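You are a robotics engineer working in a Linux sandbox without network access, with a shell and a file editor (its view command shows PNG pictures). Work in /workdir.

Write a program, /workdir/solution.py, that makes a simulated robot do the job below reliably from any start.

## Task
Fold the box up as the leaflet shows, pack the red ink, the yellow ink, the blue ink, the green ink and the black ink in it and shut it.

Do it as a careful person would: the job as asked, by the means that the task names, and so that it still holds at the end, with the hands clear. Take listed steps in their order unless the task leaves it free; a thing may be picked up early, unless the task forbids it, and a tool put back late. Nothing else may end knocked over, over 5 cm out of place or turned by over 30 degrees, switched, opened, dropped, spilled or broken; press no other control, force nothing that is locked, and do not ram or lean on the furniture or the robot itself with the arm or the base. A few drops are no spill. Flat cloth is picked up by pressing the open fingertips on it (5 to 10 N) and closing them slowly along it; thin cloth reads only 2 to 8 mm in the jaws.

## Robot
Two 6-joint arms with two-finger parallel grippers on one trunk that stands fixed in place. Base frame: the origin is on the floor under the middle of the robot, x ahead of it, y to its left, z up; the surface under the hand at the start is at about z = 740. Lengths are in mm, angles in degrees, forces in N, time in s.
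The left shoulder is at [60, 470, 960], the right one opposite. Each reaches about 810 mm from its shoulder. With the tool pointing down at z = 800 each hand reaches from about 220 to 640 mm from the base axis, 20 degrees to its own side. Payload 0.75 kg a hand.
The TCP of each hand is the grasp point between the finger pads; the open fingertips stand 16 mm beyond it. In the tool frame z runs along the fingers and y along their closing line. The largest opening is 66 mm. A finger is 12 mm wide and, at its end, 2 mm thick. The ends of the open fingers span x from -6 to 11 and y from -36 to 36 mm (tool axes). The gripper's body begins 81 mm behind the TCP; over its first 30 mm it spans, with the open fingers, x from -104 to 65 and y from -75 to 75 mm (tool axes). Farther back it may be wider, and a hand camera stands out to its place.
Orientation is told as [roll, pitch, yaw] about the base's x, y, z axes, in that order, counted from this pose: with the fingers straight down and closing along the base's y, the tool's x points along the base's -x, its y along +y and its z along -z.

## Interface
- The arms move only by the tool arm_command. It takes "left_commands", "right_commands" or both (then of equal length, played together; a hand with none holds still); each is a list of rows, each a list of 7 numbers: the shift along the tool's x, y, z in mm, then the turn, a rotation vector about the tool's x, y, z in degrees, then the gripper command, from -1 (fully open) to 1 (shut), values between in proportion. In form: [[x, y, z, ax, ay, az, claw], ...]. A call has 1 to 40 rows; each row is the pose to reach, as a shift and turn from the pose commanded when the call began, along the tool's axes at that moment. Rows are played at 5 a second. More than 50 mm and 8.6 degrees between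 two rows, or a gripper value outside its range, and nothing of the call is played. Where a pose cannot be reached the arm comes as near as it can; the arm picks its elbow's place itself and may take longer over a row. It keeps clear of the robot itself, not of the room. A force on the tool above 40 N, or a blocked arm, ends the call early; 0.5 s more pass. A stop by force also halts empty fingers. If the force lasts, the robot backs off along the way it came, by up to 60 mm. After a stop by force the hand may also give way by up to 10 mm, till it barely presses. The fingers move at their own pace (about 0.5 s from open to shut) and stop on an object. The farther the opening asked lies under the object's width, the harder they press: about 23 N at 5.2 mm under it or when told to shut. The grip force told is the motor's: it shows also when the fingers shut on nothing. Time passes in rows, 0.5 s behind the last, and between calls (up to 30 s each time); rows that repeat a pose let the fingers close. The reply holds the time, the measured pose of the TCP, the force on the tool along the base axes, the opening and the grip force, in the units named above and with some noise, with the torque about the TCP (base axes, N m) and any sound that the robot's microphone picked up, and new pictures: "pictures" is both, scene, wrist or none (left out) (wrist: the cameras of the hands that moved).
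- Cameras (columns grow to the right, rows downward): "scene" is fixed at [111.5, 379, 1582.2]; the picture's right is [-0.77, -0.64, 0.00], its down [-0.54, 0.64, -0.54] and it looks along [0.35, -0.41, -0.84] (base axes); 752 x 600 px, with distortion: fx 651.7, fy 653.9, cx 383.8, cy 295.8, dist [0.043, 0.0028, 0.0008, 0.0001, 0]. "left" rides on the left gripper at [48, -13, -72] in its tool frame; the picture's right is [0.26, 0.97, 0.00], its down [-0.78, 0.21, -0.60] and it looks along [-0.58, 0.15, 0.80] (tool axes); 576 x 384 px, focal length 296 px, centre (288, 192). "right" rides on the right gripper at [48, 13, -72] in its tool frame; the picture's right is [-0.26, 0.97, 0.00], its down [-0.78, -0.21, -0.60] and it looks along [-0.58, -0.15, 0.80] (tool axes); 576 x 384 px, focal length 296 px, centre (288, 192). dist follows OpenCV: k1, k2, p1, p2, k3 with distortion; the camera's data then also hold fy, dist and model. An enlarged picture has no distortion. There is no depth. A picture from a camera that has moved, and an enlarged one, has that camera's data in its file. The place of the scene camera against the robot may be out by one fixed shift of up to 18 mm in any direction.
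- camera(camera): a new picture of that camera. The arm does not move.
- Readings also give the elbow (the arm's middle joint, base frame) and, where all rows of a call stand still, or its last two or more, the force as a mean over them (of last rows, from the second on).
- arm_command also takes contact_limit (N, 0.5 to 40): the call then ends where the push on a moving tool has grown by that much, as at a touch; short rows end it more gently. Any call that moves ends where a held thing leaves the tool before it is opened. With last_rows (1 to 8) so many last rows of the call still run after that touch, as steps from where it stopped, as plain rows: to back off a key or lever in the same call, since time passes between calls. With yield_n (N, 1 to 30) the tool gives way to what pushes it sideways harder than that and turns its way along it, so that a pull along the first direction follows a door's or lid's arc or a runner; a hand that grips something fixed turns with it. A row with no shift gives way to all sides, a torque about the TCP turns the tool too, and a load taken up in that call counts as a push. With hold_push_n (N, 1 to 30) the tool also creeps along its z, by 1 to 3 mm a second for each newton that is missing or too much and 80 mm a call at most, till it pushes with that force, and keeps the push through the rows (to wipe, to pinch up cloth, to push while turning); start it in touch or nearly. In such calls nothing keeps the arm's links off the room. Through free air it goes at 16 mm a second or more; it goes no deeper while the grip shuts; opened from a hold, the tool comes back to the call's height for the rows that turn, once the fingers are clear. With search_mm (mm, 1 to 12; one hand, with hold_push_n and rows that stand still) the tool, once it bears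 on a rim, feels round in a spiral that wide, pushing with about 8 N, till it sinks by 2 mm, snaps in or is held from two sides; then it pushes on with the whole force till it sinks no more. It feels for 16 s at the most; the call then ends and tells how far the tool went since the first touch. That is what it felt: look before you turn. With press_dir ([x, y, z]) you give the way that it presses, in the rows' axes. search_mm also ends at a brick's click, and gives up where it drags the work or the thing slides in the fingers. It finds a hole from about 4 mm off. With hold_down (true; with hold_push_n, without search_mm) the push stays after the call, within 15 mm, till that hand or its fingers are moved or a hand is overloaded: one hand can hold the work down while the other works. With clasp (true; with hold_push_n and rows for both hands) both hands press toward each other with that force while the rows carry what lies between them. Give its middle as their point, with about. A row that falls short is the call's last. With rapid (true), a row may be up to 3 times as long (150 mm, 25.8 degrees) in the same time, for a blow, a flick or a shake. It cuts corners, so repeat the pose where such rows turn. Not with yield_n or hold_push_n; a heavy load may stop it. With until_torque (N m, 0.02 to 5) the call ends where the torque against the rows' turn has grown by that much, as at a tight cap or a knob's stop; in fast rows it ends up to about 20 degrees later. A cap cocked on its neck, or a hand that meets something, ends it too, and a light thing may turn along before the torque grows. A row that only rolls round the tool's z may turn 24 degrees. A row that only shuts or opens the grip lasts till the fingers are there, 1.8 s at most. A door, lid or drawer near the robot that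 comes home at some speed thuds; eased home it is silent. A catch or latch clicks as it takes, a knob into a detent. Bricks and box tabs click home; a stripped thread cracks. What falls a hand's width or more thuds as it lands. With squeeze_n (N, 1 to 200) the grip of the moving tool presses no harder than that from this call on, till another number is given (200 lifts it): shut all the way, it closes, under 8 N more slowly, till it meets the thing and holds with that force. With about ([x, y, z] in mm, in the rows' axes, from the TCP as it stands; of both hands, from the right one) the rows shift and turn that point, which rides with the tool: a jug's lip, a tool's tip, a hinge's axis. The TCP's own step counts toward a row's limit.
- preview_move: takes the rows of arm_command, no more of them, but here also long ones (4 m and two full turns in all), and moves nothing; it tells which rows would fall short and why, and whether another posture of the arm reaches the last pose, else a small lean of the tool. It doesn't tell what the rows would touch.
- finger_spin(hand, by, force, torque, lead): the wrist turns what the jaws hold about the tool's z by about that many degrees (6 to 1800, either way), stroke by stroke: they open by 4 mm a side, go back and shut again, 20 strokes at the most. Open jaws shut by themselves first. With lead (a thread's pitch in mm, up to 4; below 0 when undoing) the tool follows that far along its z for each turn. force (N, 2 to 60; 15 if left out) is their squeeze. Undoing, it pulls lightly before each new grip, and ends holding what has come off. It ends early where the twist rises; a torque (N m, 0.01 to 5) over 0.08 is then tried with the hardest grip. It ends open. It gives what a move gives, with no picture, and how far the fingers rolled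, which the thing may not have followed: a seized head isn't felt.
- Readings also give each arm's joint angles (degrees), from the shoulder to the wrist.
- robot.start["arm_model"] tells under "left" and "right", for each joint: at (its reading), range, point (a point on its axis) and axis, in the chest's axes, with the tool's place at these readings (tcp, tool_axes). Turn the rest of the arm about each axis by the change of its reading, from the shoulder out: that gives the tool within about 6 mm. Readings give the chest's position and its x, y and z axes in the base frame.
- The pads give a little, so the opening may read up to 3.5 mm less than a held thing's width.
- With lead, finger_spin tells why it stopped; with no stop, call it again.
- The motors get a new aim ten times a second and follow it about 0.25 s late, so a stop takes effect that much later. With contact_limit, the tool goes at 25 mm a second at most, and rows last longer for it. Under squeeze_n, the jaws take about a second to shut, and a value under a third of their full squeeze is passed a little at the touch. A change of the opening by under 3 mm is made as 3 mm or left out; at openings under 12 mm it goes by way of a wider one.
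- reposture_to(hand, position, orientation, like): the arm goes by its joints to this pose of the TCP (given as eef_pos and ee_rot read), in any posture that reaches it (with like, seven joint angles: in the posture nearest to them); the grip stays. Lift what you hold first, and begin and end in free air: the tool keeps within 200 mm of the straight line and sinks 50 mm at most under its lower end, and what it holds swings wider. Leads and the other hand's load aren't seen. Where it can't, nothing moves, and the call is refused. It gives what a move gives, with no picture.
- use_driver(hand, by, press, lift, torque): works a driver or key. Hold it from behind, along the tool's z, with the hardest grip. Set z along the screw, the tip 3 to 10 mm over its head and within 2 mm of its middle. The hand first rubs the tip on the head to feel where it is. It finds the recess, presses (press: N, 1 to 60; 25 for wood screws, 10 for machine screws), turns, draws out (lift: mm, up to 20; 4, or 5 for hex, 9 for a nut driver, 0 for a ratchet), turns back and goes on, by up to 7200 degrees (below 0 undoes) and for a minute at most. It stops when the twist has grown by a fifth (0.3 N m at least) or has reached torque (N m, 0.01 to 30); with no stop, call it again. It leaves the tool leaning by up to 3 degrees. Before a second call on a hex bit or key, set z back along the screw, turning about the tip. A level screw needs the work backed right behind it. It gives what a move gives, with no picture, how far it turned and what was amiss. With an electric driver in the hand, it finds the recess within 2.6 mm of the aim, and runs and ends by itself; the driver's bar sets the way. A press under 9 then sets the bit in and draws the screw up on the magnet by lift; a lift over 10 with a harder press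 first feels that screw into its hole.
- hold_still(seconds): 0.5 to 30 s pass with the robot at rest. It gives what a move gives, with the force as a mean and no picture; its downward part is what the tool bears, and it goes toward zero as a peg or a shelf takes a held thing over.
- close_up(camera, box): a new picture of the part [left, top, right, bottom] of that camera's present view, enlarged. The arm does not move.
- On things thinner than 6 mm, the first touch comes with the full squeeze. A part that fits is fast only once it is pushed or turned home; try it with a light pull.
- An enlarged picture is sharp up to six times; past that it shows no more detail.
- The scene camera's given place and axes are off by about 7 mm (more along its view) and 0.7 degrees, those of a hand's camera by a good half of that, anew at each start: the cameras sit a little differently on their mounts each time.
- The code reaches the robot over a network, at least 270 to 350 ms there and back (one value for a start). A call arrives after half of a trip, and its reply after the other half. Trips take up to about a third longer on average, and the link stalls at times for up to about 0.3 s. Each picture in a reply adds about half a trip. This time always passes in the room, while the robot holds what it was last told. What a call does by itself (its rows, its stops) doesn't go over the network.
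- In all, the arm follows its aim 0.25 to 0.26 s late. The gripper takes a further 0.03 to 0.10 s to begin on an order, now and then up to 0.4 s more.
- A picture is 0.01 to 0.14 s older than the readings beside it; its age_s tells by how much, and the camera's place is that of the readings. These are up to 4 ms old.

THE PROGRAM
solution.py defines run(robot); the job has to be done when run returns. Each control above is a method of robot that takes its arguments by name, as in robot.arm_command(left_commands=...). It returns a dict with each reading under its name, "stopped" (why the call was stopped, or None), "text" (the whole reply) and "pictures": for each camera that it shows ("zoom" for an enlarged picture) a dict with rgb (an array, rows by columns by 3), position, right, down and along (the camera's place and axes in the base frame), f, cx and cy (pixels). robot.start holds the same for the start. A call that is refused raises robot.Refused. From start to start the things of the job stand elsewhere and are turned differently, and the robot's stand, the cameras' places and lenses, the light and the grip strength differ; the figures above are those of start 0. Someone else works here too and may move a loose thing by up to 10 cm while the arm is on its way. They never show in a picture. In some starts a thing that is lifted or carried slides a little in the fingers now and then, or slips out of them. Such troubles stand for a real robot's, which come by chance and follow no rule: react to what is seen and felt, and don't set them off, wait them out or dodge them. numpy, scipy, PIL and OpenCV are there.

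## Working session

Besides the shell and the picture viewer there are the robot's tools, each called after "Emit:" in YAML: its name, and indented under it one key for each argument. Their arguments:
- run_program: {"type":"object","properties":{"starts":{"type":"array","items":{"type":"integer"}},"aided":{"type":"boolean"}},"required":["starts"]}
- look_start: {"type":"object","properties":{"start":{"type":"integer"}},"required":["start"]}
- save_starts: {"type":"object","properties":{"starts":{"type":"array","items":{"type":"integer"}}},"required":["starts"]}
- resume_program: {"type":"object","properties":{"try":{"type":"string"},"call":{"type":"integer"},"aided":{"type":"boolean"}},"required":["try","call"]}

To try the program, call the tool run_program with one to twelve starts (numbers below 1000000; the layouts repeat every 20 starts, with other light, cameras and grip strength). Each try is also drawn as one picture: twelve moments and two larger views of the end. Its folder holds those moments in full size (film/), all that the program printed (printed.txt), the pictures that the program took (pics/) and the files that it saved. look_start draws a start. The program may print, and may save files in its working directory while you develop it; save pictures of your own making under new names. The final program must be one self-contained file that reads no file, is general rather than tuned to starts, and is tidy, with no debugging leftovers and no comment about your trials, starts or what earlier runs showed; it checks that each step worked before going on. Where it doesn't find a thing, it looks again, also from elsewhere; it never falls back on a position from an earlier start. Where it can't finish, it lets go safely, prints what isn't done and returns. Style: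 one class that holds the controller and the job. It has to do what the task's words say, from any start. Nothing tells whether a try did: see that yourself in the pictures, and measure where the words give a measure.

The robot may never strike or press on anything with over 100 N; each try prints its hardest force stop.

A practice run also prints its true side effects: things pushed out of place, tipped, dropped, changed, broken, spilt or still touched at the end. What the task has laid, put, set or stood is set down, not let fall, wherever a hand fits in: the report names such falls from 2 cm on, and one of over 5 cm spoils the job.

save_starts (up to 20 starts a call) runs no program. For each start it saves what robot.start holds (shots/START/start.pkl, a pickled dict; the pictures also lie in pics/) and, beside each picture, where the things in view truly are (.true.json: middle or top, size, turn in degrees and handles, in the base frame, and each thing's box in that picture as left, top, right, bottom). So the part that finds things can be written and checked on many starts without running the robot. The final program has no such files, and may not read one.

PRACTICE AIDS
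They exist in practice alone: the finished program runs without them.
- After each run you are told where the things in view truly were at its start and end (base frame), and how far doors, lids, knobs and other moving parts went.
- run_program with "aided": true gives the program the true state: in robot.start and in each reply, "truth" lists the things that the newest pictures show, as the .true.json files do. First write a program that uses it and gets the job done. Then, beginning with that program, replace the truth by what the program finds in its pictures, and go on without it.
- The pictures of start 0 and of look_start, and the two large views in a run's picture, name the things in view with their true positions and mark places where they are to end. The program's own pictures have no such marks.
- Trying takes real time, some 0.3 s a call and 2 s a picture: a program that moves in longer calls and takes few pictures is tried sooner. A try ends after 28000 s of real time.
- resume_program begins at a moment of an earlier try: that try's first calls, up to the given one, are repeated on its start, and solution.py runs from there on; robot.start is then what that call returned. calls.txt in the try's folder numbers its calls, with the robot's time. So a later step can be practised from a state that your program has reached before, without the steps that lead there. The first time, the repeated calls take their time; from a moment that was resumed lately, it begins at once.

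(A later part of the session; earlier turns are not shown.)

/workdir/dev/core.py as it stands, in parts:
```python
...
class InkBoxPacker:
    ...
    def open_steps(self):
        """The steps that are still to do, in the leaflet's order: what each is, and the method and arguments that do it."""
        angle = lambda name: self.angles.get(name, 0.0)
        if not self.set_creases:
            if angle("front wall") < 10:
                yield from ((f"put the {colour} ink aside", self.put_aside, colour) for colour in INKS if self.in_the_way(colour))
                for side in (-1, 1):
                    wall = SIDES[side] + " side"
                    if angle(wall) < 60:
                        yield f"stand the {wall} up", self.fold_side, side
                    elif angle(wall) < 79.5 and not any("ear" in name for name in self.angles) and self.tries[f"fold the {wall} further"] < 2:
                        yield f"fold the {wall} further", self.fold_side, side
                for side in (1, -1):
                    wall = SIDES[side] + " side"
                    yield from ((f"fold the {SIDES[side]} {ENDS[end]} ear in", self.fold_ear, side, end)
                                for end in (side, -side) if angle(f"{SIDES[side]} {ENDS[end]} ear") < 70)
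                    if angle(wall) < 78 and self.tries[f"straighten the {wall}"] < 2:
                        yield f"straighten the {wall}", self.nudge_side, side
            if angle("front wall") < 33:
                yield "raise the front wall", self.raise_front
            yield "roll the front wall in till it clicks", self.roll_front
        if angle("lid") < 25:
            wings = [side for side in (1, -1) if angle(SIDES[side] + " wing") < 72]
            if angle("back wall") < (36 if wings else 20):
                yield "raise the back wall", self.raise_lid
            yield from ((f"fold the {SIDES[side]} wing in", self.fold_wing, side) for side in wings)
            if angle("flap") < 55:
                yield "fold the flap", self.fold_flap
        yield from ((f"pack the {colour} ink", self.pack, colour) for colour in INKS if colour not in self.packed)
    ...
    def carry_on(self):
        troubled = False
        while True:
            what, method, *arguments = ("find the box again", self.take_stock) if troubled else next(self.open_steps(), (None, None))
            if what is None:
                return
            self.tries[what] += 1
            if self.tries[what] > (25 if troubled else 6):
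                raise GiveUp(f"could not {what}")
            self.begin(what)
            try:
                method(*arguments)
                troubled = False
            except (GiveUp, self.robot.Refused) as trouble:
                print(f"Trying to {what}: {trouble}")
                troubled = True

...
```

```bash
cd /workdir; for s in 21 23 24 25 27 29 30 33 35 36 37 39; do echo "#$s: $(./pr 53_$s | grep '^==\|^Trying' | sed 's/^== [0-9]* t[0-9]* //' | grep -v 'pack the\|put the\|wing in\|fold the flap' | cut -c1-90 | awk '{printf "%s; ", $0}' | sed 's/stand the //g; s/fold the //g; s/ ear in//g; s/the front wall in till it clicks//g; s/find the box again/STOCK/g; s/Trying to//g' | cut -c1-620)"; done
```

```text
#21: far side up; near side up; near back; near front; straighten the near side; far front; far back; straighten the far side; raise the front wall; raise the front wall; roll ; raise the back wall; shut the lid; 
#23: far side up; near side up; near back; near front; straighten the near side; far front; far back; straighten the far side; raise the front wall; roll ;  roll : the box is not seen well enough; STOCK; roll ; roll ;  roll : the left hand has not arrived; STOCK; roll ; roll ;  roll : the left hand has not arrived; STOCK; roll ; 
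#24: far side up; near side up; near back; near front; straighten the near side; far front; far back; straighten the far side; raise the front wall; raise the front wall; roll ; raise the back wall; shut the lid; 
#25: far side up; near side up; near back; near front; straighten the near side; far front; straighten the near side; far back; straighten the far side; raise the front wall; raise the front wall; roll ;  roll : the box is not seen well enough; STOCK; roll ; raise the front wall;  raise the front wall: the left hand has not arrived; STOCK; roll ;  roll : stopped in row 23 (left hand): the force ; STOCK; roll ; roll ;  roll : the left hand has not arrived; STOCK; roll ;  roll : stopped in row 24 (left hand): the force ; STOCK; 
#27: far side up; near side up; near back; near front; straighten the near side; far front; far back; straighten the far side; raise the front wall; roll ;  roll : stopped in row 5 (left hand): the arm was; STOCK; roll ; roll ;  roll : the left hand has not arrived; STOCK; roll ;  roll : stopped in row 5 (left hand): the arm was; STOCK; roll ;  roll : stopped in row 5 (left hand): the arm was; STOCK; roll ; 
#29: far side up; near side up; near back; near front; straighten the near side; far front; straighten the near side; far back; straighten the far side; raise the front wall; raise the front wall; roll ;  roll : the box is not seen well enough; STOCK; roll ; roll ;  roll : the left hand has not arrived; STOCK; roll ;  roll : stopped in row 24 (left hand): the force ; STOCK; roll ;  roll : stopped in row 24 (left hand): the force ; STOCK; roll ;  roll : stopped in row 23 (left hand): the force ; STOCK; 
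#30: far side up; near side up; near back; near front; straighten the near side; far front; far back; straighten the far side; raise the front wall; roll ; raise the back wall; shut the lid; 
#33: far side up; near side up; near back; near front; straighten the near side; far front; far back; straighten the far side; raise the front wall; raise the front wall; roll ; raise the back wall; shut the lid; 
#35: STOCK; far side up; near side up; near back; near front; straighten the near side; far front; far back; straighten the far side; raise the front wall; roll ; raise the back wall; shut the lid; 
#36: far side up; near side up; near back; near front; straighten the near side; far front; far back; straighten the far side; raise the front wall; roll ;  roll : stopped in row 23 (left hand): the force ; STOCK; roll ; raise the back wall; STOCK; shut the lid; 
#37: far side up; near side up; near back; near front; straighten the near side; far front; straighten the near side; far back; straighten the far side; raise the front wall; roll ;  roll : stopped in row 23 (left hand): the force ; STOCK; roll ; raise the back wall; shut the lid;  shut the lid: the flap does not go in; STOCK; shut the lid;  shut the lid: the flap does not go in; STOCK; shut the lid;  shut the lid: the flap does not go in; STOCK; shut the lid;  shut the lid: the flap does not go in; STOCK; shut the lid;  shut the lid: the flap does not go in; STOCK; shut the lid;  shut the lid: the flap does not go in
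#39: far side up;  far side up: stopped in row 5 (right hand): the force on the tool pass; STOCK; far side up; near side up; near side up; near back; near front; straighten the near side; far front; far back; straighten the far side; raise the front wall;  raise the front wall: stopped in row 4 (right hand): the force on the tool passe; STOCK; raise the front wall; raise the front wall; roll ; raise the back wall; raise the back wall; shut the lid; 
```

```bash
cd /workdir; ./pr 53_24 | awk '/stand the far/,/raise the front/' | grep -v "see q[^ ]* ([^)]*)  e" | cut -c1-160; for s in 21 23 25 27 29 30 33 35 36 37 39; do echo "#$s $(./pr 53_$s | awk '/stand the far/,/near back ear/' | grep ' top \|s:[0-9]' | sed 's/.*top \[/[/; s/F \[[^]]*\]//; s/.*q[^ ]* ([^)]*)//' | tr '\n' ' ' | tr -s ' ' | cut -c1-260)"; done
```

```text
== 52 t108 stand the far side up
   97 down [57  0  2] F [ 6  2 12]  d(-2 -0 -0) 
   98 in [46  0  2] F [25  8  2]  d(-2 -0 -0) 
   99 pried [44  0 20] F [23  7 -6] fs=21 d(0 -0 -1) 
   101 popped [57  3  3] F [-13  -8   4] fs=6 d(0 -0 -1) 
   102 under [45  3  3] F [12  4 -5]  d(0 -0 -1) 
   103 top [-22   2  24] F [13  6  7] fs=136 d(0 -0 -1) 
   109 see q0.89 (366 -184 178) fs:81 e(2 -0 0)  | fs=82
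== 109 t217 stand the near side up
   122 down [57 -1  2] F [ 6  3 20]  d(-1 1 0) 
   123 in [48  0  2] F [16  7 -2]  d(-1 1 0) 
   124 pried [45  1 21] F [12  1 -8] ns=24 d(-2 0 0) 
   126 popped [57 -2  4] F [-2 -2  4] ns=8 d(-2 0 0) 
   127 under [47  0  4] F [11  7  4]  d(-2 0 0) 
   128 top [-12  -2  19] F [ 8  4 10] ns=134 d(-8 -1 2) 
   134 see q0.97 (424 -174 187) ns:82 e(1 -1 1)  | ns=82
== 134 t282 fold the near back ear in
   181 ear [77 20 21] F [5 7 4] ns=67 nbe=140 d(-1 2 -1) op34/0
   187 see q0.88 (425 -177 181) nbe:83 ns:68 e(2 -2 1)  | nbe=83
== 187 t370 fold the near front ear in
   195 ear [ 75 -24  20] F [-7 -9 -3] ns=71 nfe=138 d(0 1 -1) op34/1
   201 see q0.90 (427 -178 181) nfe:82 ns:70 e(1 -1 1)  | nfe=83
== 201 t402 straighten the near side
   205 nudged [59  0 44] F [9 7 3] ns=92 d(-1 1 -1) 
   210 see q0.96 (427 -178 181) ns:82 e(1 -1 1)  | ns=82
== 210 t419 fold the far front ear in
   257 ear [-77 -23  22] F [-1 -2 -2] fs=66 ffe=140 d(-0 -0 -0) op34/0
   263 see q0.94 (361 -205 180) ffe:83 fs:69 e(0 0 0)  | fs=70 ffe=83
== 263 t513 fold the far back ear in
   271 ear [-75  21  22] F [11  7  3] fbe=142 fs=67 d(-1 0 -1) op34/0
   277 see q0.98 (360 -205 180) fbe:85 fs:67 e(1 0 0)  | fbe=85
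== 277 t545 straighten the far side
   281 nudged [-59  -2  43] F [-11  -7  -3] fs=91 d(-1 -0 -0) 
   286 see q0.98 (359 -205 180) fs:81 e(2 0 0)  | fs=82
== 286 t562 raise the front wall
#21 [-20 3 26] ffe=-4 fbe=-4 fs=137 d(2 1 -2) fs:82 e(-2 -0 1) | ffe=-1 fbe=-1 fs=82 [-13 -1 20] ns=130 nfe=-15 d(-7 -2 2) ns:79 e(-0 -1 1) | ns=80 nfe=-9 
#23 [-22 2 27] fs=136 d(1 2 -0) fs:81 e(0 -1 -1) | fs=82 [-13 -1 20] ns=133 nfe=-15 d(-7 -2 3) ns:81 e(1 1 -0) | ns=81 nfe=-8 
#25 [-21 3 24] fs=136 fbe=-3 ffe=-3 d(1 1 -1) fs:82 e(-0 -1 -1) | fs=82 [-11 -5 21] ns=127 nfe=-36 d(-7 0 3) ns:80 e(-0 -1 -0) nfe+27 | ns=80 nfe=-27 
#27 [-23 -1 25] ffe=-3 fs=136 fbe=-3 d(1 -2 -1) fs:81 e(0 1 0) | fs=82 [-12 -2 20] nfe=-24 ns=130 d(-7 -1 3) ns:79 e(1 0 1) nfe+16 | nfe=-16 ns=80 
#29 [-22 2 23] ffe=-3 fs=136 fbe=-3 d(-0 0 -1) fs:81 e(1 -0 0) | fs=81 [-9 -2 19] ns=124 d(-11 -1 3) ns:77 e(1 -1 0) | ns=77 
#30 [-21 3 23] fbe=-3 ffe=-3 fs=136 d(1 0 -1) fs:82 e(-1 1 0) | fs=81 [-11 2 18] ns=129 d(-8 -3 2) ns:80 e(0 -0 1) | ns=80 
#33 [-22 3 22] fs=137 fbe=-4 ffe=-4 d(0 1 -1) fs:81 e(0 -1 -0) | fs=82 fbe=-1 ffe=-1 [-10 -1 16] ns=132 d(-9 -3 4) ns:81 e(0 1 -1) | ns=80 
#35 [-22 4 25] fbe=-4 fs=137 ffe=-4 d(1 1 -1) fs:81 e(0 -1 0) | fbe=-1 fs=82 ffe=-1 [-14 -3 20] ns=132 nfe=-32 d(-6 -0 3) ns:81 e(1 -0 -0) nfe+25 | ns=81 nfe=-25 
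#36 [-22 2 25] fs=136 ffe=-3 fbe=-3 d(-0 -0 -1) fs:81 e(-0 0 1) | fs=82 [-14 1 19] ns=135 d(-8 -2 2) ns:82 e(1 0 1) | ns=82 
#37 [-21 2 24] fbe=-3 fs=136 ffe=-3 d(2 1 -0) fs:81 e(-1 -1 -1) | fs=82 [-11 -1 20] nfe=-15 ns=129 d(-7 -3 3) ns:78 e(-0 -0 -1) nfe+10 | nfe=-10 ns=79 
#39 [-21 2 28] ffe=-4 fs=137 fbe=-4 d(2 -1 -1) fs:82 e(-2 0 0) | ffe=-1 fs=82 fbe=-1 [-16 3 17] d(-5 -2 3) [-14 -1 21] nfe=-27 ns=134 d(-5 -1 3) ns:81 e(0 1 -1) nfe+16 | nfe=-16 ns=82 
```

```bash
cd /workdir; ./pr 53_39 | grep -B7 "^Trying" | cut -c1-170; ./pr 53_35 | head -20 | cut -c1-250; ./pr 53_36 | awk '/fold the flap/,/pack the yellow/' | cut -c1-200;  ./pr 53_37 | awk '/shut the lid/,0' | head -24 | cut -c1-200; ./pr 53_39 | awk '/raise the back/,/near wing/' | cut -c1-200; ./pr 53_33 | awk '/pack the blue/,/pack the black/' | tail -18 | head -10 | cut -c1-200
```

```text
   69 carry black left 8.0 [527.8 -28.7 746.7] [560.    6.  746.7] [ 0.3 -0.4 -0.9]
   74 inks black[528 -29]e1
   76 took [   6 -257    5] F [ 9 -2  3]  d(0 0 -0) op41/34
   87 inks black[561   6]e1
== 87 t166 stand the far side up
   95 see q0.88 (398 -249 148)  e(-0 -0 0)  | 
   ! 99 ['stopped in row 5 (right hand): the force on the tool passed its limit at 40 N (the readings are from after the']
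Trying to stand the far side up: stopped in row 5 (right hand): the force on the tool passed its limit at 40 N (the readings are from after the stop); the commanded pose 
--
== 416 t793 straighten the far side
   420 nudged [-62  -2  44] F [-13  -7  -4] fs=92 d(1 -0 -0) 
   425 see q0.95 (359 -205 181) fs:82 e(-1 -1 -0)  | fs=83
== 425 t811 raise the front wall
   435 see q0.98 (358 -206 181)  e(-0 -0 -0)  | 
   443 see q0.97 (358 -206 181)  e(-0 -1 -0)  | 
   ! 447 ['stopped in row 4 (right hand): the force on the tool passed its limit at 45 N (the readings are from after the']
Trying to raise the front wall: stopped in row 4 (right hand): the force on the tool passed its limit at 45 N (the readings are from after the stop); the commanded pose i
   45 calibration 0.423373078013036 0.9961389961389961 [np.float64(0.88), np.float64(0.94), np.float64(0.95), np.float64(0.94), np.float64(0.85), np.float64(0.88), np.float64(0.99), np.float64(0.86), 
fix [ 4.8 -3.5  0.2] yaw -0.1
   47 inks red[320 -30]e2 yellow[440 -40]e1 blue[498  76]e1 green[308  55]e2 black[548 -54]e1
   51 inks red[320 -30]e2 yellow[442 -43]e2 blue[500  74]e1 green[308  55]e2 black[550 -57]e2
== 51 t99 put the red ink aside
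   51 carry red left 10.0 [320.4 -30.  747.2] [380.   54.  747.2] [ 0. -0. -1.]
   55 inks red[322 -31]e1
   57 took [   0 -221    4] F [  6 -10   3]  d(0 0 0) op41/23
   68 inks red[382  53]e1 yellow[443 -43]e2 black[552 -57]e4
== 68 t126 put the yellow ink aside
   68 carry yellow left 8.8 [442.8 -42.8 747.2] [434.  104.  747.2] [ 0.2 -0.3 -0.9]
   73 inks yellow[443 -43]e2
   75 took [-119 -206    4] F [  8 -12   4]  d(0 0 0) op41/22
   86 inks red[383  50]e4 yellow[437 105]e4 blue[504  72]e5 black[556 -61]e9
== 86 t154 put the black ink aside
   86 carry black right 2.5 [556.  -61.  747.2] [562.    2.  747.2] [ 0.5 -0.1 -0.9]
   92 inks black[552 -58]e5
   94 took [-230 -188    5] F [14 13  3]  d(0 0 0) op0/18
Trying to put the black ink aside: the black ink was missed
== 94 t174 find the box again
== 493 t1048 fold the flap
   498 VISION q0.96 (367 -79 181)  e(2 1 1) bw+44 | 
   500 gripped [ -3 227 132] F [-4  5  6] lid=-2 flap=-2 d(-2 -1 -1) op2/29
   501 top [ -5 232  61] F [5 9 2] flap=123 d(-2 0 -2) op2/29
   507 VISION q0.99 (367 -79 180) bw:29 flap:71 e(2 -1 0) bw+29 | flap=70
== 507 t1086 pack the red ink
   517 see q0.88 (365 -78 180)  e(4 -1 1)  | bw=28
   517 carry red left 8.2 [472.6 121.1 746.9] [ 323.1 -106.3  749.9] [ 0.3 -0.2 -0.9]
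   521 inks red[473 119]e3 yellow[541 121]e1 blue[571  -5]e3 green[431  48]e4
   523 took [ -97 -200    4] F [ 5 -4  4]  d(-3 2 -1) op41/29
   534 inks red[ 322 -105]e3
   537 see q0.92 (366 -80 180)  e(2 0 1)  | 
   537 packed red 3.4953297535426087
== 537 t1138 pack the yellow ink
== 755 t1432 shut the lid
   764 see q0.90 (367 -76 180)  e(-1 -4 0)  | 
   767 up [-2 82 99] F [6 5 4] bw=90 lid=6 d(1 4 -0) op60/0
   768 ajar [-1 53 51] F [5 4 6] fbe=90 lid=62 d(1 0 -0) op64/1
   772 VISION q0.85 (368 -76 180)  e(-2 -0 0) nbe-12 | nbe=90
   773 at flap [ -2 -73  95] F [ 5 -6  4]  d(2 0 -0) op50/0
   774 bent [ -2 -53  75] F [ 4 -9  4] lid=65 flap=120 d(2 0 -0) op50/0
   775 tuck 70 [ -2 -53  69] F [ 1 -3  2] lid=69 d(2 0 -0) op50/0
   776 tuck 79 [ -2 -57  55] F [-2 -1  3] lid=77 d(2 0 -0) op50/0
   777 off [  -2 -105   86] F [-6  6 -7] flap=96 d(2 -1 -0) op50/0
   781 VISION q0.89 (368 -75 180) flap:29 e(-1 0 0) flap-67 nbe-11 | 
   786 VISION q0.87 (368 -75 180) lid:65 flap:11 e(-2 -0 0) flap-64 nbe-11 | bw=87 lid=64 flap=75
   787 at flap [  0 -77 107] F [ 5 -6  3]  d(2 0 -0) op50/0
   788 bent [ -1 -51  78] F [ 5 -8  4] bw=84 lid=68 flap=110 d(2 0 -0) op50/0
   789 tuck 70 [ -3 -52  70] F [-1  0  3] lid=73 flap=114 d(2 0 -0) op50/0
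   790 tuck 79 [ -2 -56  56] F [-2 -1  3] lid=80 d(2 0 -0) op50/0
   791 off [  -1 -104   87] F [-6  6 -6] flap=92 d(1 -1 -0) op50/0
   795 VISION q0.88 (369 -74 180) flap:31 e(-2 -0 0) flap-61 nbe-11 | 
   800 VISION q0.83 (368 -74 180) lid:77 flap:72 e(-1 -1 0) flap-21 nbe-11 | 
   805 lifted [ -1 -58 110] F [ 0 -1 -5]  d(1 1 -0) 
   813 VISION q0.85 (369 -74 180) lid:82 flap:116 e(-1 -0 0) flap+24 nbe-11 | 
   814 at flap [ -2 -77  55] F [ 5 -5  4]  d(1 0 -0) op50/0
   815 bent [  1 -55  59] F [ 5 -7  4] lid=64 flap=75 d(1 2 -0) op50/0
   816 tuck 70 [  0 -56  53] F [  5 -10   1] lid=66 d(1 1 1) op50/0
== 576 t1098 raise the back wall
   584 see q0.92 (339 -100 180)  e(-1 -1 -0)  | 
   589 see q0.96 (339 -101 180)  e(-1 0 -0)  | 
   593 see q0.96 (363 -82 180)  e(-1 0 -0)  | 
   598 under [ -1 269  41] F [-7  1 -6]  d(-2 -6 0) op0/22
   600 100 [  5  44 195] F [ 7  8 -2] lid=34 flap=3 d(-2 -4 0) op0/24
   605 VISION q0.93 (365 -78 180) bw:38 e(1 -1 0) bw+38 lid-18 | lid=31
== 605 t1151 fold the near wing in
== 619 t1192 raise the back wall
   623 under [ -6 262  40] F [-7  0 -7]  d(0 1 -0) op0/27
   625 100 [  0  37 195] F [ 7  8 -2] lid=20 d(0 1 -0) op0/26
   630 VISION q0.94 (368 -77 180) bw:42 e(0 -1 0) bw+43 lid-12 | 
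== 630 t1227 fold the far wing in
   635 VISION q0.97 (369 -77 181)  e(-1 -1 1) bw+42 lid-12 | 
   637 gripped [-114  170  111] F [1 1 5] lid=9 d(1 1 -1) op2/33
   638 top [-66 130 139] F [-12  -5  -4] lid=5 fW=148 flap=-34 d(-0 0 1) op3/33
   644 VISION q0.93 (369 -77 181) bw:43 fW:87 e(-1 -0 0) bw+44 | lid=-3 fW=89 flap=-10
== 644 t1269 fold the flap
   649 VISION q0.94 (368 -77 181)  e(-1 -1 0) bw+44 | 
   651 gripped [ -2 217 142] F [-2  1  2] lid=6 flap=-1 d(1 1 -0) op2/33
   652 top [ -3 226  70] F [6 9 4] flap=123 d(2 1 -0) op2/33
   658 VISION q0.98 (369 -78 181) bw:28 flap:73 e(-2 -0 -0) bw+29 | lid=10 flap=71
== 658 t1307 pack the red ink
   668 see q0.90 (367 -78 180)  e(0 -2 0)  | bw=26
   668 carry red left 8.2 [507.6 146.7 746.7] [ 324.7 -106.1  749.7] [ 0.3 -0.2 -0.9]
   672 inks red[507 146]e0 blue[442  52]e0
   674 took [-140 -226    5] F [ 4 -4  4] lid=6 d(-0 2 -0) op40/33
   685 inks red[ 325 -106]e1
   688 see q0.95 (367 -80 180)  e(-0 -0 0)  | 
   688 packed red 2.7711180595037255
== 688 t1357 pack the yellow ink
   688 carry yellow left 7.8 [345.4  80.7 746.7] [ 409.6 -108.1  749.7] [ 0.1 -0.5 -0.9]
   693 inks red[ 324 -106]e1 yellow[345  79]e1
   695 took [  21 -159    6] F [ 4 -5  4]  d(0 0 -0) op41/33
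   706 inks yellow[ 408 -109]e2 black[563   7]e3
   709 see q0.96 (367 -79 180)  e(0 -1 0)  | 
   709 packed yellow 2.306222493516314
== 709 t1392 pack the blue ink
   709 carry blue left 6.7 [442.1  51.6 746.7] [324.2 -52.7 749.7] [ 0.1 -0.1 -1. ]
   714 inks blue[442  51]e1 black[561   6]e1
   716 took [ -76 -132    5] F [-1  1  5]  d(-0 1 -0) op41/33
   727 inks red[ 324 -106]e1 blue[323 -53]e1
   730 see q0.93 (367 -80 180)  e(-0 -1 0)  | 
   730 packed blue 1.5366267854860993
== 730 t1424 pack the green ink
   730 carry green right 0.2 [303.9 181.4 746.7] [409.3 -53.1 749.7] [ 0.2  0.5 -0.8]
   736 inks green[310 184]e9
   738 took [  55 -265    6] F [ 7 18  4]  d(0 1 -0) op41/33
   749 inks yellow[ 410 -106]e5 blue[326 -49]e4 green[412 -54]e5
   752 see q0.90 (367 -78 180)  e(-0 -2 0)  | 
   752 packed green 3.385199012321142
== 752 t1468 pack the black ink
   752 carry black left -0.1 [561.    5.9 746.7] [368.3 -79.4 749.7] [ 0.4 -0.3 -0.9]
   758 inks black[561   6]e1
   760 took [-196  -88    4] F [ 15 -14   3]  d(0 2 -0) op41/33
   771 inks yellow[ 408 -109]e2 green[410 -57]e2 black[369 -81]e1
   774 see q0.96 (367 -79 180)  e(-0 -1 0)  | 
   774 packed black 2.9333416083089836
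== 774 t1508 shut the lid
   783 see q0.94 (367 -78 180)  e(0 -2 0)  | 
   786 up [-1 85 98] F [7 5 3] bw=83 lid=17 d(-0 1 -0) op60/0
   787 ajar [-1 52 52] F [7 5 6] bw=90 lid=63 fbe=90 d(-0 1 -0) op64/1
   791 see q0.86 (369 -79 180)  e(-2 -0 0)  | nbe=90
   792 at flap [ -1 -74  89] F [ 6 -7  4]  d(2 0 -0) op50/0
   793 bent [ -1 -53  71] F [  6 -10   4] lid=66 flap=119 d(2 0 -0) op50/0
   794 tuck 70 [ -2 -54  66] F [ 5 -8  3] bw=86 lid=75 d(2 0 -0) op50/0
   795 tuck 79 [ -2 -57  54] F [-2 -2  3] lid=83 d(2 0 -0) op50/0
   796 off [  -1 -103   87] F [-7  8 -5] flap=92 d(1 -1 -0) op50/0
   800 see q0.94 (369 -77 180) flap:92 e(-1 -1 0)  | 
   801 down [-1 49 29] F [ 5  5 12] lid=94 flap=85 d(1 1 -0) op64/3
   809 see q0.93 (368 -74 181) lid:99 e(-1 -1 1)  | 
END t1596 821
== 542 t1095 pack the green ink
   548 inks green[598 -36]e4
   551 drawn [-198  -53   26] F [-3 -2 -4]  d(10 -2 5) op0/22
   556 inks green[569 -21]e4
   556 carry green right 3.1 [569.5 -21.1 747.1] [407.9 -54.1 750.1] [ 0.5  0.2 -0.9]
   561 inks green[568 -21]e3
   563 took [-219  -38    6] F [1 1 4]  d(10 -2 5) op41/33
   574 inks yellow[ 398 -101]e2 green[407 -54]e2
   577 see q0.91 (355 -76 185)  e(0 -2 -0)  | 
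   577 packed green 14.297242490742583
```

```bash
cd /workdir/dev; wc -l parts/*; cat parts/00_head* parts/05_blank*
```

```text
   178 parts/00_head.py
   112 parts/05_blank.py
   257 parts/10_arm.py
    77 parts/20_cam.py
   144 parts/30_calib.py
   140 parts/40_track.py
    99 parts/45_inks.py
   118 parts/50_hold.py
   174 parts/60_fold.py
   104 parts/65_lid.py
   167 parts/70_pack.py
   101 parts/75_shut.py
    96 parts/90_job.py
  1767 total
"""Folds a roll-end mailer box from its flat blank, packs five ink pots in it and shuts it."""
from collections import Counter, namedtuple
from contextlib import suppress
from itertools import product

import cv2
import numpy as np
from scipy.ndimage import gaussian_filter, map_coordinates
from scipy.optimize import least_squares, minimize
from scipy.spatial import cKDTree
from scipy.spatial.transform import Rotation

HANDS = ("left", "right")
OTHER = {"left": "right", "right": "left"}
UP = np.array([0.0, 0.0, 1.0])

# Arm: link lengths (mm); joint limits, how far a pose may ask for more, the easy range, and the lag that friction causes (degrees).
UPPER_ARM = np.array([59.55, 0.0, 300.0])
FOREARM = 300.0
WRIST_TO_TCP = 199.7
JOINT_LOW = np.array([-170.0, -100.0, 16.0, -171.0, -101.0, -171.0])
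JOINT_HIGH = np.array([170.0, 68.0, 174.0, 171.0, 122.0, 171.0])
JOINT_SLACK = np.array([0.0, 0.0, 0.0, 0.0, 0.0, 20.0])
EASY_LOW = np.array([-165.0, -95.0, 36.0, -105.0, 14.0, -166.0])
EASY_HIGH = np.array([165.0, 67.0, 169.0, 105.0, 117.0, 166.0])
JOINT_SIGN = {"left": np.array([-1, 1, 1, -1, 1, -1]), "right": np.ones(6)}
JOINT_LAG = np.array([0.13, 0.44, 0.3, 0.14, 0.27, 0.13])
JOINT_STIFFNESS = np.array([200.0, 240.0, 300.0, 150.0, 200.0, 20.0])
NOMINAL_TOOL = np.array([[1, 0, 0, 2.3], [0, 1, 0, 0], [0, 0, 1, 16.0], [0, 0, 0, 1]])
FULL_OPEN = 66.0
CARD = 3.0
POT_RADIUS, POT_HEIGHT = 21.0, 21.0
# How high a pot is carried: over the other pots, and over the box's walls.
LOW_CARRY, HIGH_CARRY = 36.0, 68.0
SETTING_TIME = 7.0
LEAFLET_LEAN = 25.0
# The table's colour as logarithms of red, green and blue over green.
TABLE_TINT = np.array([-0.16, 0.0, -0.13])
# The part of the table in the arms' reach, as a grid of points.
MAP_STEP = 2.0
TABLE_MAP = np.stack(np.meshgrid(np.arange(180, 760, MAP_STEP), np.arange(-420, 420, MAP_STEP), 0.0, indexing="ij"), -1)[:, :, 0]
INKS = ("red", "yellow", "blue", "green", "black")
# Where a hand looks at the blank from: swivel, dip, roll and distance.
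BLANK_LOOKOUTS = ((0, 70, 0, 230), (35, 55, 60, 170), (-40, 60, -70, 170), (0, 45, 100, 150), (20, 75, -100, 130), (-25, 50, 20, 120))
# Where a hand looks for the pots from: x, y and the azimuth of its fingers.
INK_LOOKOUTS = (("left", 430, 90, -70), ("left", 480, 200, -20), ("left", 400, -60, -80), ("left", 330, 150, -110), ("right", 440, -130, 60))
# Where the box's floor lies for each stage of the work, so that both arms reach what they need.
STATIONS = {"far side": (360, -180), "near side": (424, -175), "far ears": (355, -205), "front wall": (345, -185),
            "roll": (340, -100), "lid": (365, -80)}

# A pose of the fingertips, with the opening to have there and the force to push with.
Waypoint = namedtuple("Waypoint", "pose opening force", defaults=(None, (0.0, 0.0, 0.0)))


def unit(v):
    v = np.asarray(v, float)
    return v / np.linalg.norm(v)


def turn(axis, degrees):
    """Rotation matrix about an axis (0, 1, 2 or a vector)."""
    x, y, z = np.eye(3)[axis] if np.isscalar(axis) else unit(axis)
    cross = np.array([[0, -z, y], [z, 0, -x], [-y, x, 0]])
    a = np.radians(degrees)
    return np.eye(3) + np.sin(a) * cross + (1 - np.cos(a)) * cross @ cross


def pose(rotation=None, position=(0, 0, 0)):
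    m = np.eye(4)
    if rotation is not None:
        m[:3, :3] = rotation
    m[:3, 3] = position
    return m


def shift(x=0.0, y=0.0, z=0.0):
    return pose(None, (x, y, z))


def small_pose(v):
    """Pose from a shift (mm) and a rotation vector (degrees)."""
    return pose(Rotation.from_rotvec(v[3:6], degrees=True).as_matrix(), v[:3])


def hinge(point, axis, degrees):
    r = turn(axis, degrees)
    return pose(r, np.asarray(point) - r @ point)


def inverse(m):
    return pose(m[:3, :3].T, -m[:3, :3].T @ m[:3, 3])


def apply(m, points):
    return np.asarray(points, float) @ m[:3, :3].T + m[:3, 3]


def rotation_vector(r):
    return Rotation.from_matrix(r[:3, :3]).as_rotvec(degrees=True)


def blend(a, b, s):
    r = Rotation.from_rotvec(s * rotation_vector(inverse(a) @ b), degrees=True).as_matrix()
    return pose(a[:3, :3] @ r, a[:3, 3] + s * (b[:3, 3] - a[:3, 3]))


def aim(position, along, closing):
    """Hand pose from the fingertips' place, the way they point and their closing line."""
    z = unit(along)
    y = unit(np.asarray(closing, float) - z * (z @ closing))
    return pose(np.column_stack([np.cross(y, z), y, z]), position)


def heading(azimuth, dip):
    """Unit vector at an azimuth, pointing down by dip degrees."""
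    a, d = np.radians([azimuth, dip])
    return np.array([np.cos(a) * np.cos(d), np.sin(a) * np.cos(d), -np.sin(d)])


def facing(azimuth, dip, roll=0.0):
    """Hand attitude with the fingers along a heading; without roll they close along a level line."""
    return aim([0, 0, 0], heading(azimuth, dip), heading(azimuth + 90, 0)) @ pose(turn(2, roll))


def scooping(way, lean, tilt, finger, twist=0.0, opening=FULL_OPEN):
    """Hand pose with one open fingertip at the origin, its inner face turned against `way` and up by `lean`."""
    inward = -turn(2, twist) @ [*way, 0.0]
    face = turn(np.cross(inward, UP), lean) @ inward
    along = turn(face, tilt) @ turn(np.cross(inward, UP), lean) @ -UP
    return aim([0, 0, 0], along, face * finger) @ shift(y=finger * opening / 2)


def block(low, high, spacing=8.0):
    """Points that fill a block."""
    axes = [np.linspace(a, b, 2 + int(abs(b - a) / spacing)) for a, b in zip(low, high)]
    return np.stack(np.meshgrid(*axes), -1).reshape(-1, 3)


def hand_shape(opening):
    """Points on the fingers and the body of a hand, from the point between the fingertips."""
    fingers = [(x, side * (opening / 2 + y), -back) for side in (-1, 1) for back in np.arange(0, 76, 4.0)
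               for x in np.linspace(-4.8 - 0.34 * back, 4.8 + 0.3 * back, 3 + int(back / 12)) for y in (0.09 * back, 2.7 + 0.31 * back)]
    return np.vstack([fingers, block((-24, -75, -125), (20, 75, -97), 14), block((-22, -opening / 2 - 22, -97), (20, opening / 2 + 22, -75), 14),
                      block((-107, -24, -152), (-60, 24, -108), 16), block((20, -25, -110), (64, 25, -84), 14), block((-32, -36, -235), (28, 36, -150), 20)])


def clearance(tree, hand_pose, shape, enough):
    """How far a hand stays from the points of a search tree, up to `enough` mm."""
    return min(tree.query(apply(hand_pose, shape), distance_upper_bound=enough)[0].min(), enough)


def ramp(value, low, high):
    return np.clip((value - low) / (high - low), 0, 1)


def correlation(a, b):
    a, b = a - a.mean(), b - b.mean()
    return a @ b / np.sqrt((a @ a) * (b @ b) + 1e-9)


def yaw_of(m):
    return np.degrees(np.arctan2(m[1, 0], m[0, 0]))


def wrap(degrees):
    return (degrees + 180.0) % 360.0 - 180.0


class GiveUp(Exception):
    """A step cannot be finished."""


class OutOfReach(GiveUp):
    """A planned pose lies outside the arm's range."""


class Stopped(GiveUp):
    """The robot ended a move early."""


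# The blank, lying flat. Origin: under the middle of its floor; y runs from the front to the lid.
HALF_OUTLINE = np.array([
    (0, -173.2), (33, -173.2), (34.8, -176.2), (66.3, -176.2), (68, -173.2), (86, -173.2), (89, -126.4), (89, -120.8),
    (93, -120.8), (93, -75.5), (92, -71.5), (92, -69), (95, -69), (95, -128.7), (127.8, -128.7), (138, -109), (138, -69),
    (139.8, -69), (139.8, 69), (138, 69), (138, 104.5), (128, 124.3), (95, 124.3), (95, 69), (91.5, 69), (91.5, 120.9),
    (87.6, 120.9), (87.6, 127), (95, 128.5), (105.5, 136), (117, 150.5), (127.3, 171), (127.3, 232), (87.6, 247),
    (87.6, 254.5), (82.5, 254.5), (70.7, 293.9)])
OUTLINE = np.vstack([HALF_OUTLINE, (HALF_OUTLINE * [-1, 1])[:0:-1]])
SLOTS = [np.array([(a, -63.6), (b, -63.6), (b, -68.2), (a, -68.2)]) for a, b in ((32, 69), (-69, -32))]


def edge_points(polygons, spacing, shortest=8.0):
    """Points along the polygons' sides, on the card's upper face, and the outward normals there."""
    points, normals = [], []
    for polygon in polygons:
        for a, b in zip(polygon, np.roll(polygon, -1, 0)):
            length = np.linalg.norm(b - a)
            if length >= shortest:
                way = (b - a) / length
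                for s in np.linspace(2.5, length - 2.5, max(2, int(length / spacing))):
                    points.append([*(a + way * s), CARD])
                    normals.append([way[1], -way[0], 0.0])
    return np.array(points), np.array(normals)


def mirrored(half):
    return np.vstack([half, (np.array(half) * [-1, 1])[::-1]])


def side_panels(name, s):
    flip = lambda points: (np.array(points, float) * [s, 1])[::s]
    return {
        f"{name} side": ("floor", (91.5 * s, 0), (s, 0), flip([(91.5, -69), (139.8, -69), (139.8, 69), (91.5, 69)])),
        f"{name} front ear": (f"{name} side", (116 * s, -68), (0, -1), flip([(95, -68), (95, -128.7), (127.8, -128.7), (138, -109), (138, -68)])),
        f"{name} back ear": (f"{name} side", (116 * s, 68), (0, 1), flip([(95, 68), (138, 68), (138, 104.5), (128, 124.3), (95, 124.3)])),
        f"{name} wing": ("lid", (86.7 * s, 200), (s, 0), flip([(86.7, 127), (95, 128.5), (105.5, 136), (117, 150.5), (127.3, 171), (127.3, 232), (86.7, 247)])),
    }


# Each panel: its parent, a point on its crease, the way it extends from there, and its outline.
PANELS = {
    "floor": (None, (0, 0), (1, 0), mirrored([(91.5, -71.5), (91.5, 71.5)])),
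    "front wall": ("floor", (0, -71.5), (0, -1), mirrored([(93, -119.6), (93, -71.5)])),
    "wall top": ("front wall", (0, -119.6), (0, -1), mirrored([(89, -126.4), (89, -119.6)])),
    "inner wall": ("wall top", (0, -126.4), (0, -1), mirrored([(33, -173.2), (34.8, -176.2), (66.3, -176.2), (68, -173.2), (86, -173.2), (89, -126.4)])),
    "back wall": ("floor", (0, 71.5), (0, 1), mirrored([(91.5, 71.5), (91.5, 119.5)])),
    "lid": ("back wall", (0, 119.5), (0, 1), mirrored([(86.7, 119.5), (86.7, 253)])),
    "flap": ("lid", (0, 253), (0, 1), mirrored([(82.9, 253), (70.7, 293.9)])),
    **side_panels("near", 1), **side_panels("far", -1)}


def panel_poses(angles):
    """Where each panel lies in the box's frame, for the creases' angles (0 where none is given)."""
    poses = {"floor": np.eye(4)}
    for name, (parent, point, way, _) in PANELS.items():
        if parent:
            poses[name] = poses[parent] @ hinge([*point, CARD / 2], np.cross([*way, 0], UP), angles.get(name, 0.0))
    return poses


def panel_map():
    """The flat blank at one pixel to the millimetre, with each panel's number."""
    image = np.full((2 * MAP_CENTRE, 2 * MAP_CENTRE), -1, np.int16)
    for number, (_, _, _, outline) in enumerate(PANELS.values()):
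        cv2.fillPoly(image, [np.round(outline + MAP_CENTRE).astype(np.int32)], number)
    return image


def panel_edges():
    """Points on all panels' edges, their outward normals, their panels and the creases they lie on (else 0)."""
    rows = []
    for number, (name, (_, _, _, outline)) in enumerate(PANELS.items()):
        points, normals = edge_points([outline] + SLOTS * (name == "floor"), 4.0, 4.5)
        points[:, 2], crease = CARD / 2, np.zeros(len(points), int)
        for other, (child, (parent, point, way, shape)) in enumerate(PANELS.items()):
            if parent and name in (parent, child):
                along = np.array([way[1], way[0]])
                crease[(np.abs((points[:, :2] - point) @ way) < 1.5) & (points[:, :2] @ along > (shape @ along).min())
                       & (points[:, :2] @ along < (shape @ along).max())] = other
        rows.append((points, normals, np.full(len(points), number), crease))
    return [np.concatenate(column) for column in zip(*rows)]


def moved_by(name):
    """The creases that a panel hangs on."""
    return [name] + moved_by(PANELS[name][0]) if PANELS[name][0] else []


MAP_CENTRE = 300
PANEL_MAP = panel_map()
EDGE_POINTS, EDGE_NORMALS, EDGE_PANELS, EDGE_CREASES = panel_edges()
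CREASES = list(PANELS)[1:]
RANGES = {"back wall": (0, 98), "lid": (-11, 100), "front wall": (0, 98)}
HANGS_ON = np.array([[crease in moved_by(name) for crease in CREASES] for name in PANELS])
SIDES, ENDS = {1: "near", -1: "far"}, {1: "back", -1: "front"}
# The angles of the tray's creases once the tabs are in their slots.
LOCKED = {"front wall": 90.0, "wall top": 82.0, "inner wall": 98.0, "near side": 89.0, "far side": 89.0, "near front ear": 90.0, "far front ear": 90.0}

# The left hand's way in rolling the front wall: the three creases' angles, its lean, opening and push,
# its gap to the card, and how far along the inner wall it bears.
BENDING = ((48, 4, 3, 40, 30, 0, 6, 30), (60, 9, 7, 36, 30, 2, 4, 27), (70, 15, 10, 32, 32, 3, 4, 23), (80, 24, 13, 28, 36, 5, 3, 20),
           (88, 38, 16, 25, 40, 7, 2, 19), (91, 58, 20, 25, 42, 9, 1, 20))
EASING = ((90, 30, 5, 25, 40, 0, 3, 24), (65, 25, 5, 30, 34, 0, 4, 30), (48, 25, 5, 30, 34, 0, 12, 30))
ROLLING = ((60, 32, 6, 28, 34, 1, 3, 30), (72, 40, 7, 26, 38, 2, 3, 30), (80, 50, 8, 25, 44, 3, 2, 30), (82, 68, 10, 22, 50, 4, 1, 30),
           (83, 88, 12, 18, 54, 5, 0, 30), (84, 94, 35, 12, 48, 6, 0, 30), (86, 94, 58, 6, 40, 6, 0, 30))
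# And on from there till it pinches the wall: its inner fingertip's y and z, its opening, lean and force.
PINCHING = ((-44, 21, 40, 3, (0, -2, 0)), (-39, 14, 40, 0, (0, 2, -3)), (-39, 7, 40, 0, (0, 0, -1)), (-48, 7, 30, 0, (0, -3, 0)),
            (-56, 7, 19, 0, (0, -2, 0)), (-64, 7, 2))
# The pots' places in the box.
SEATS = ((42, 28), (-42, 28), (42, -26), (-42, -26), (0, 1))
```

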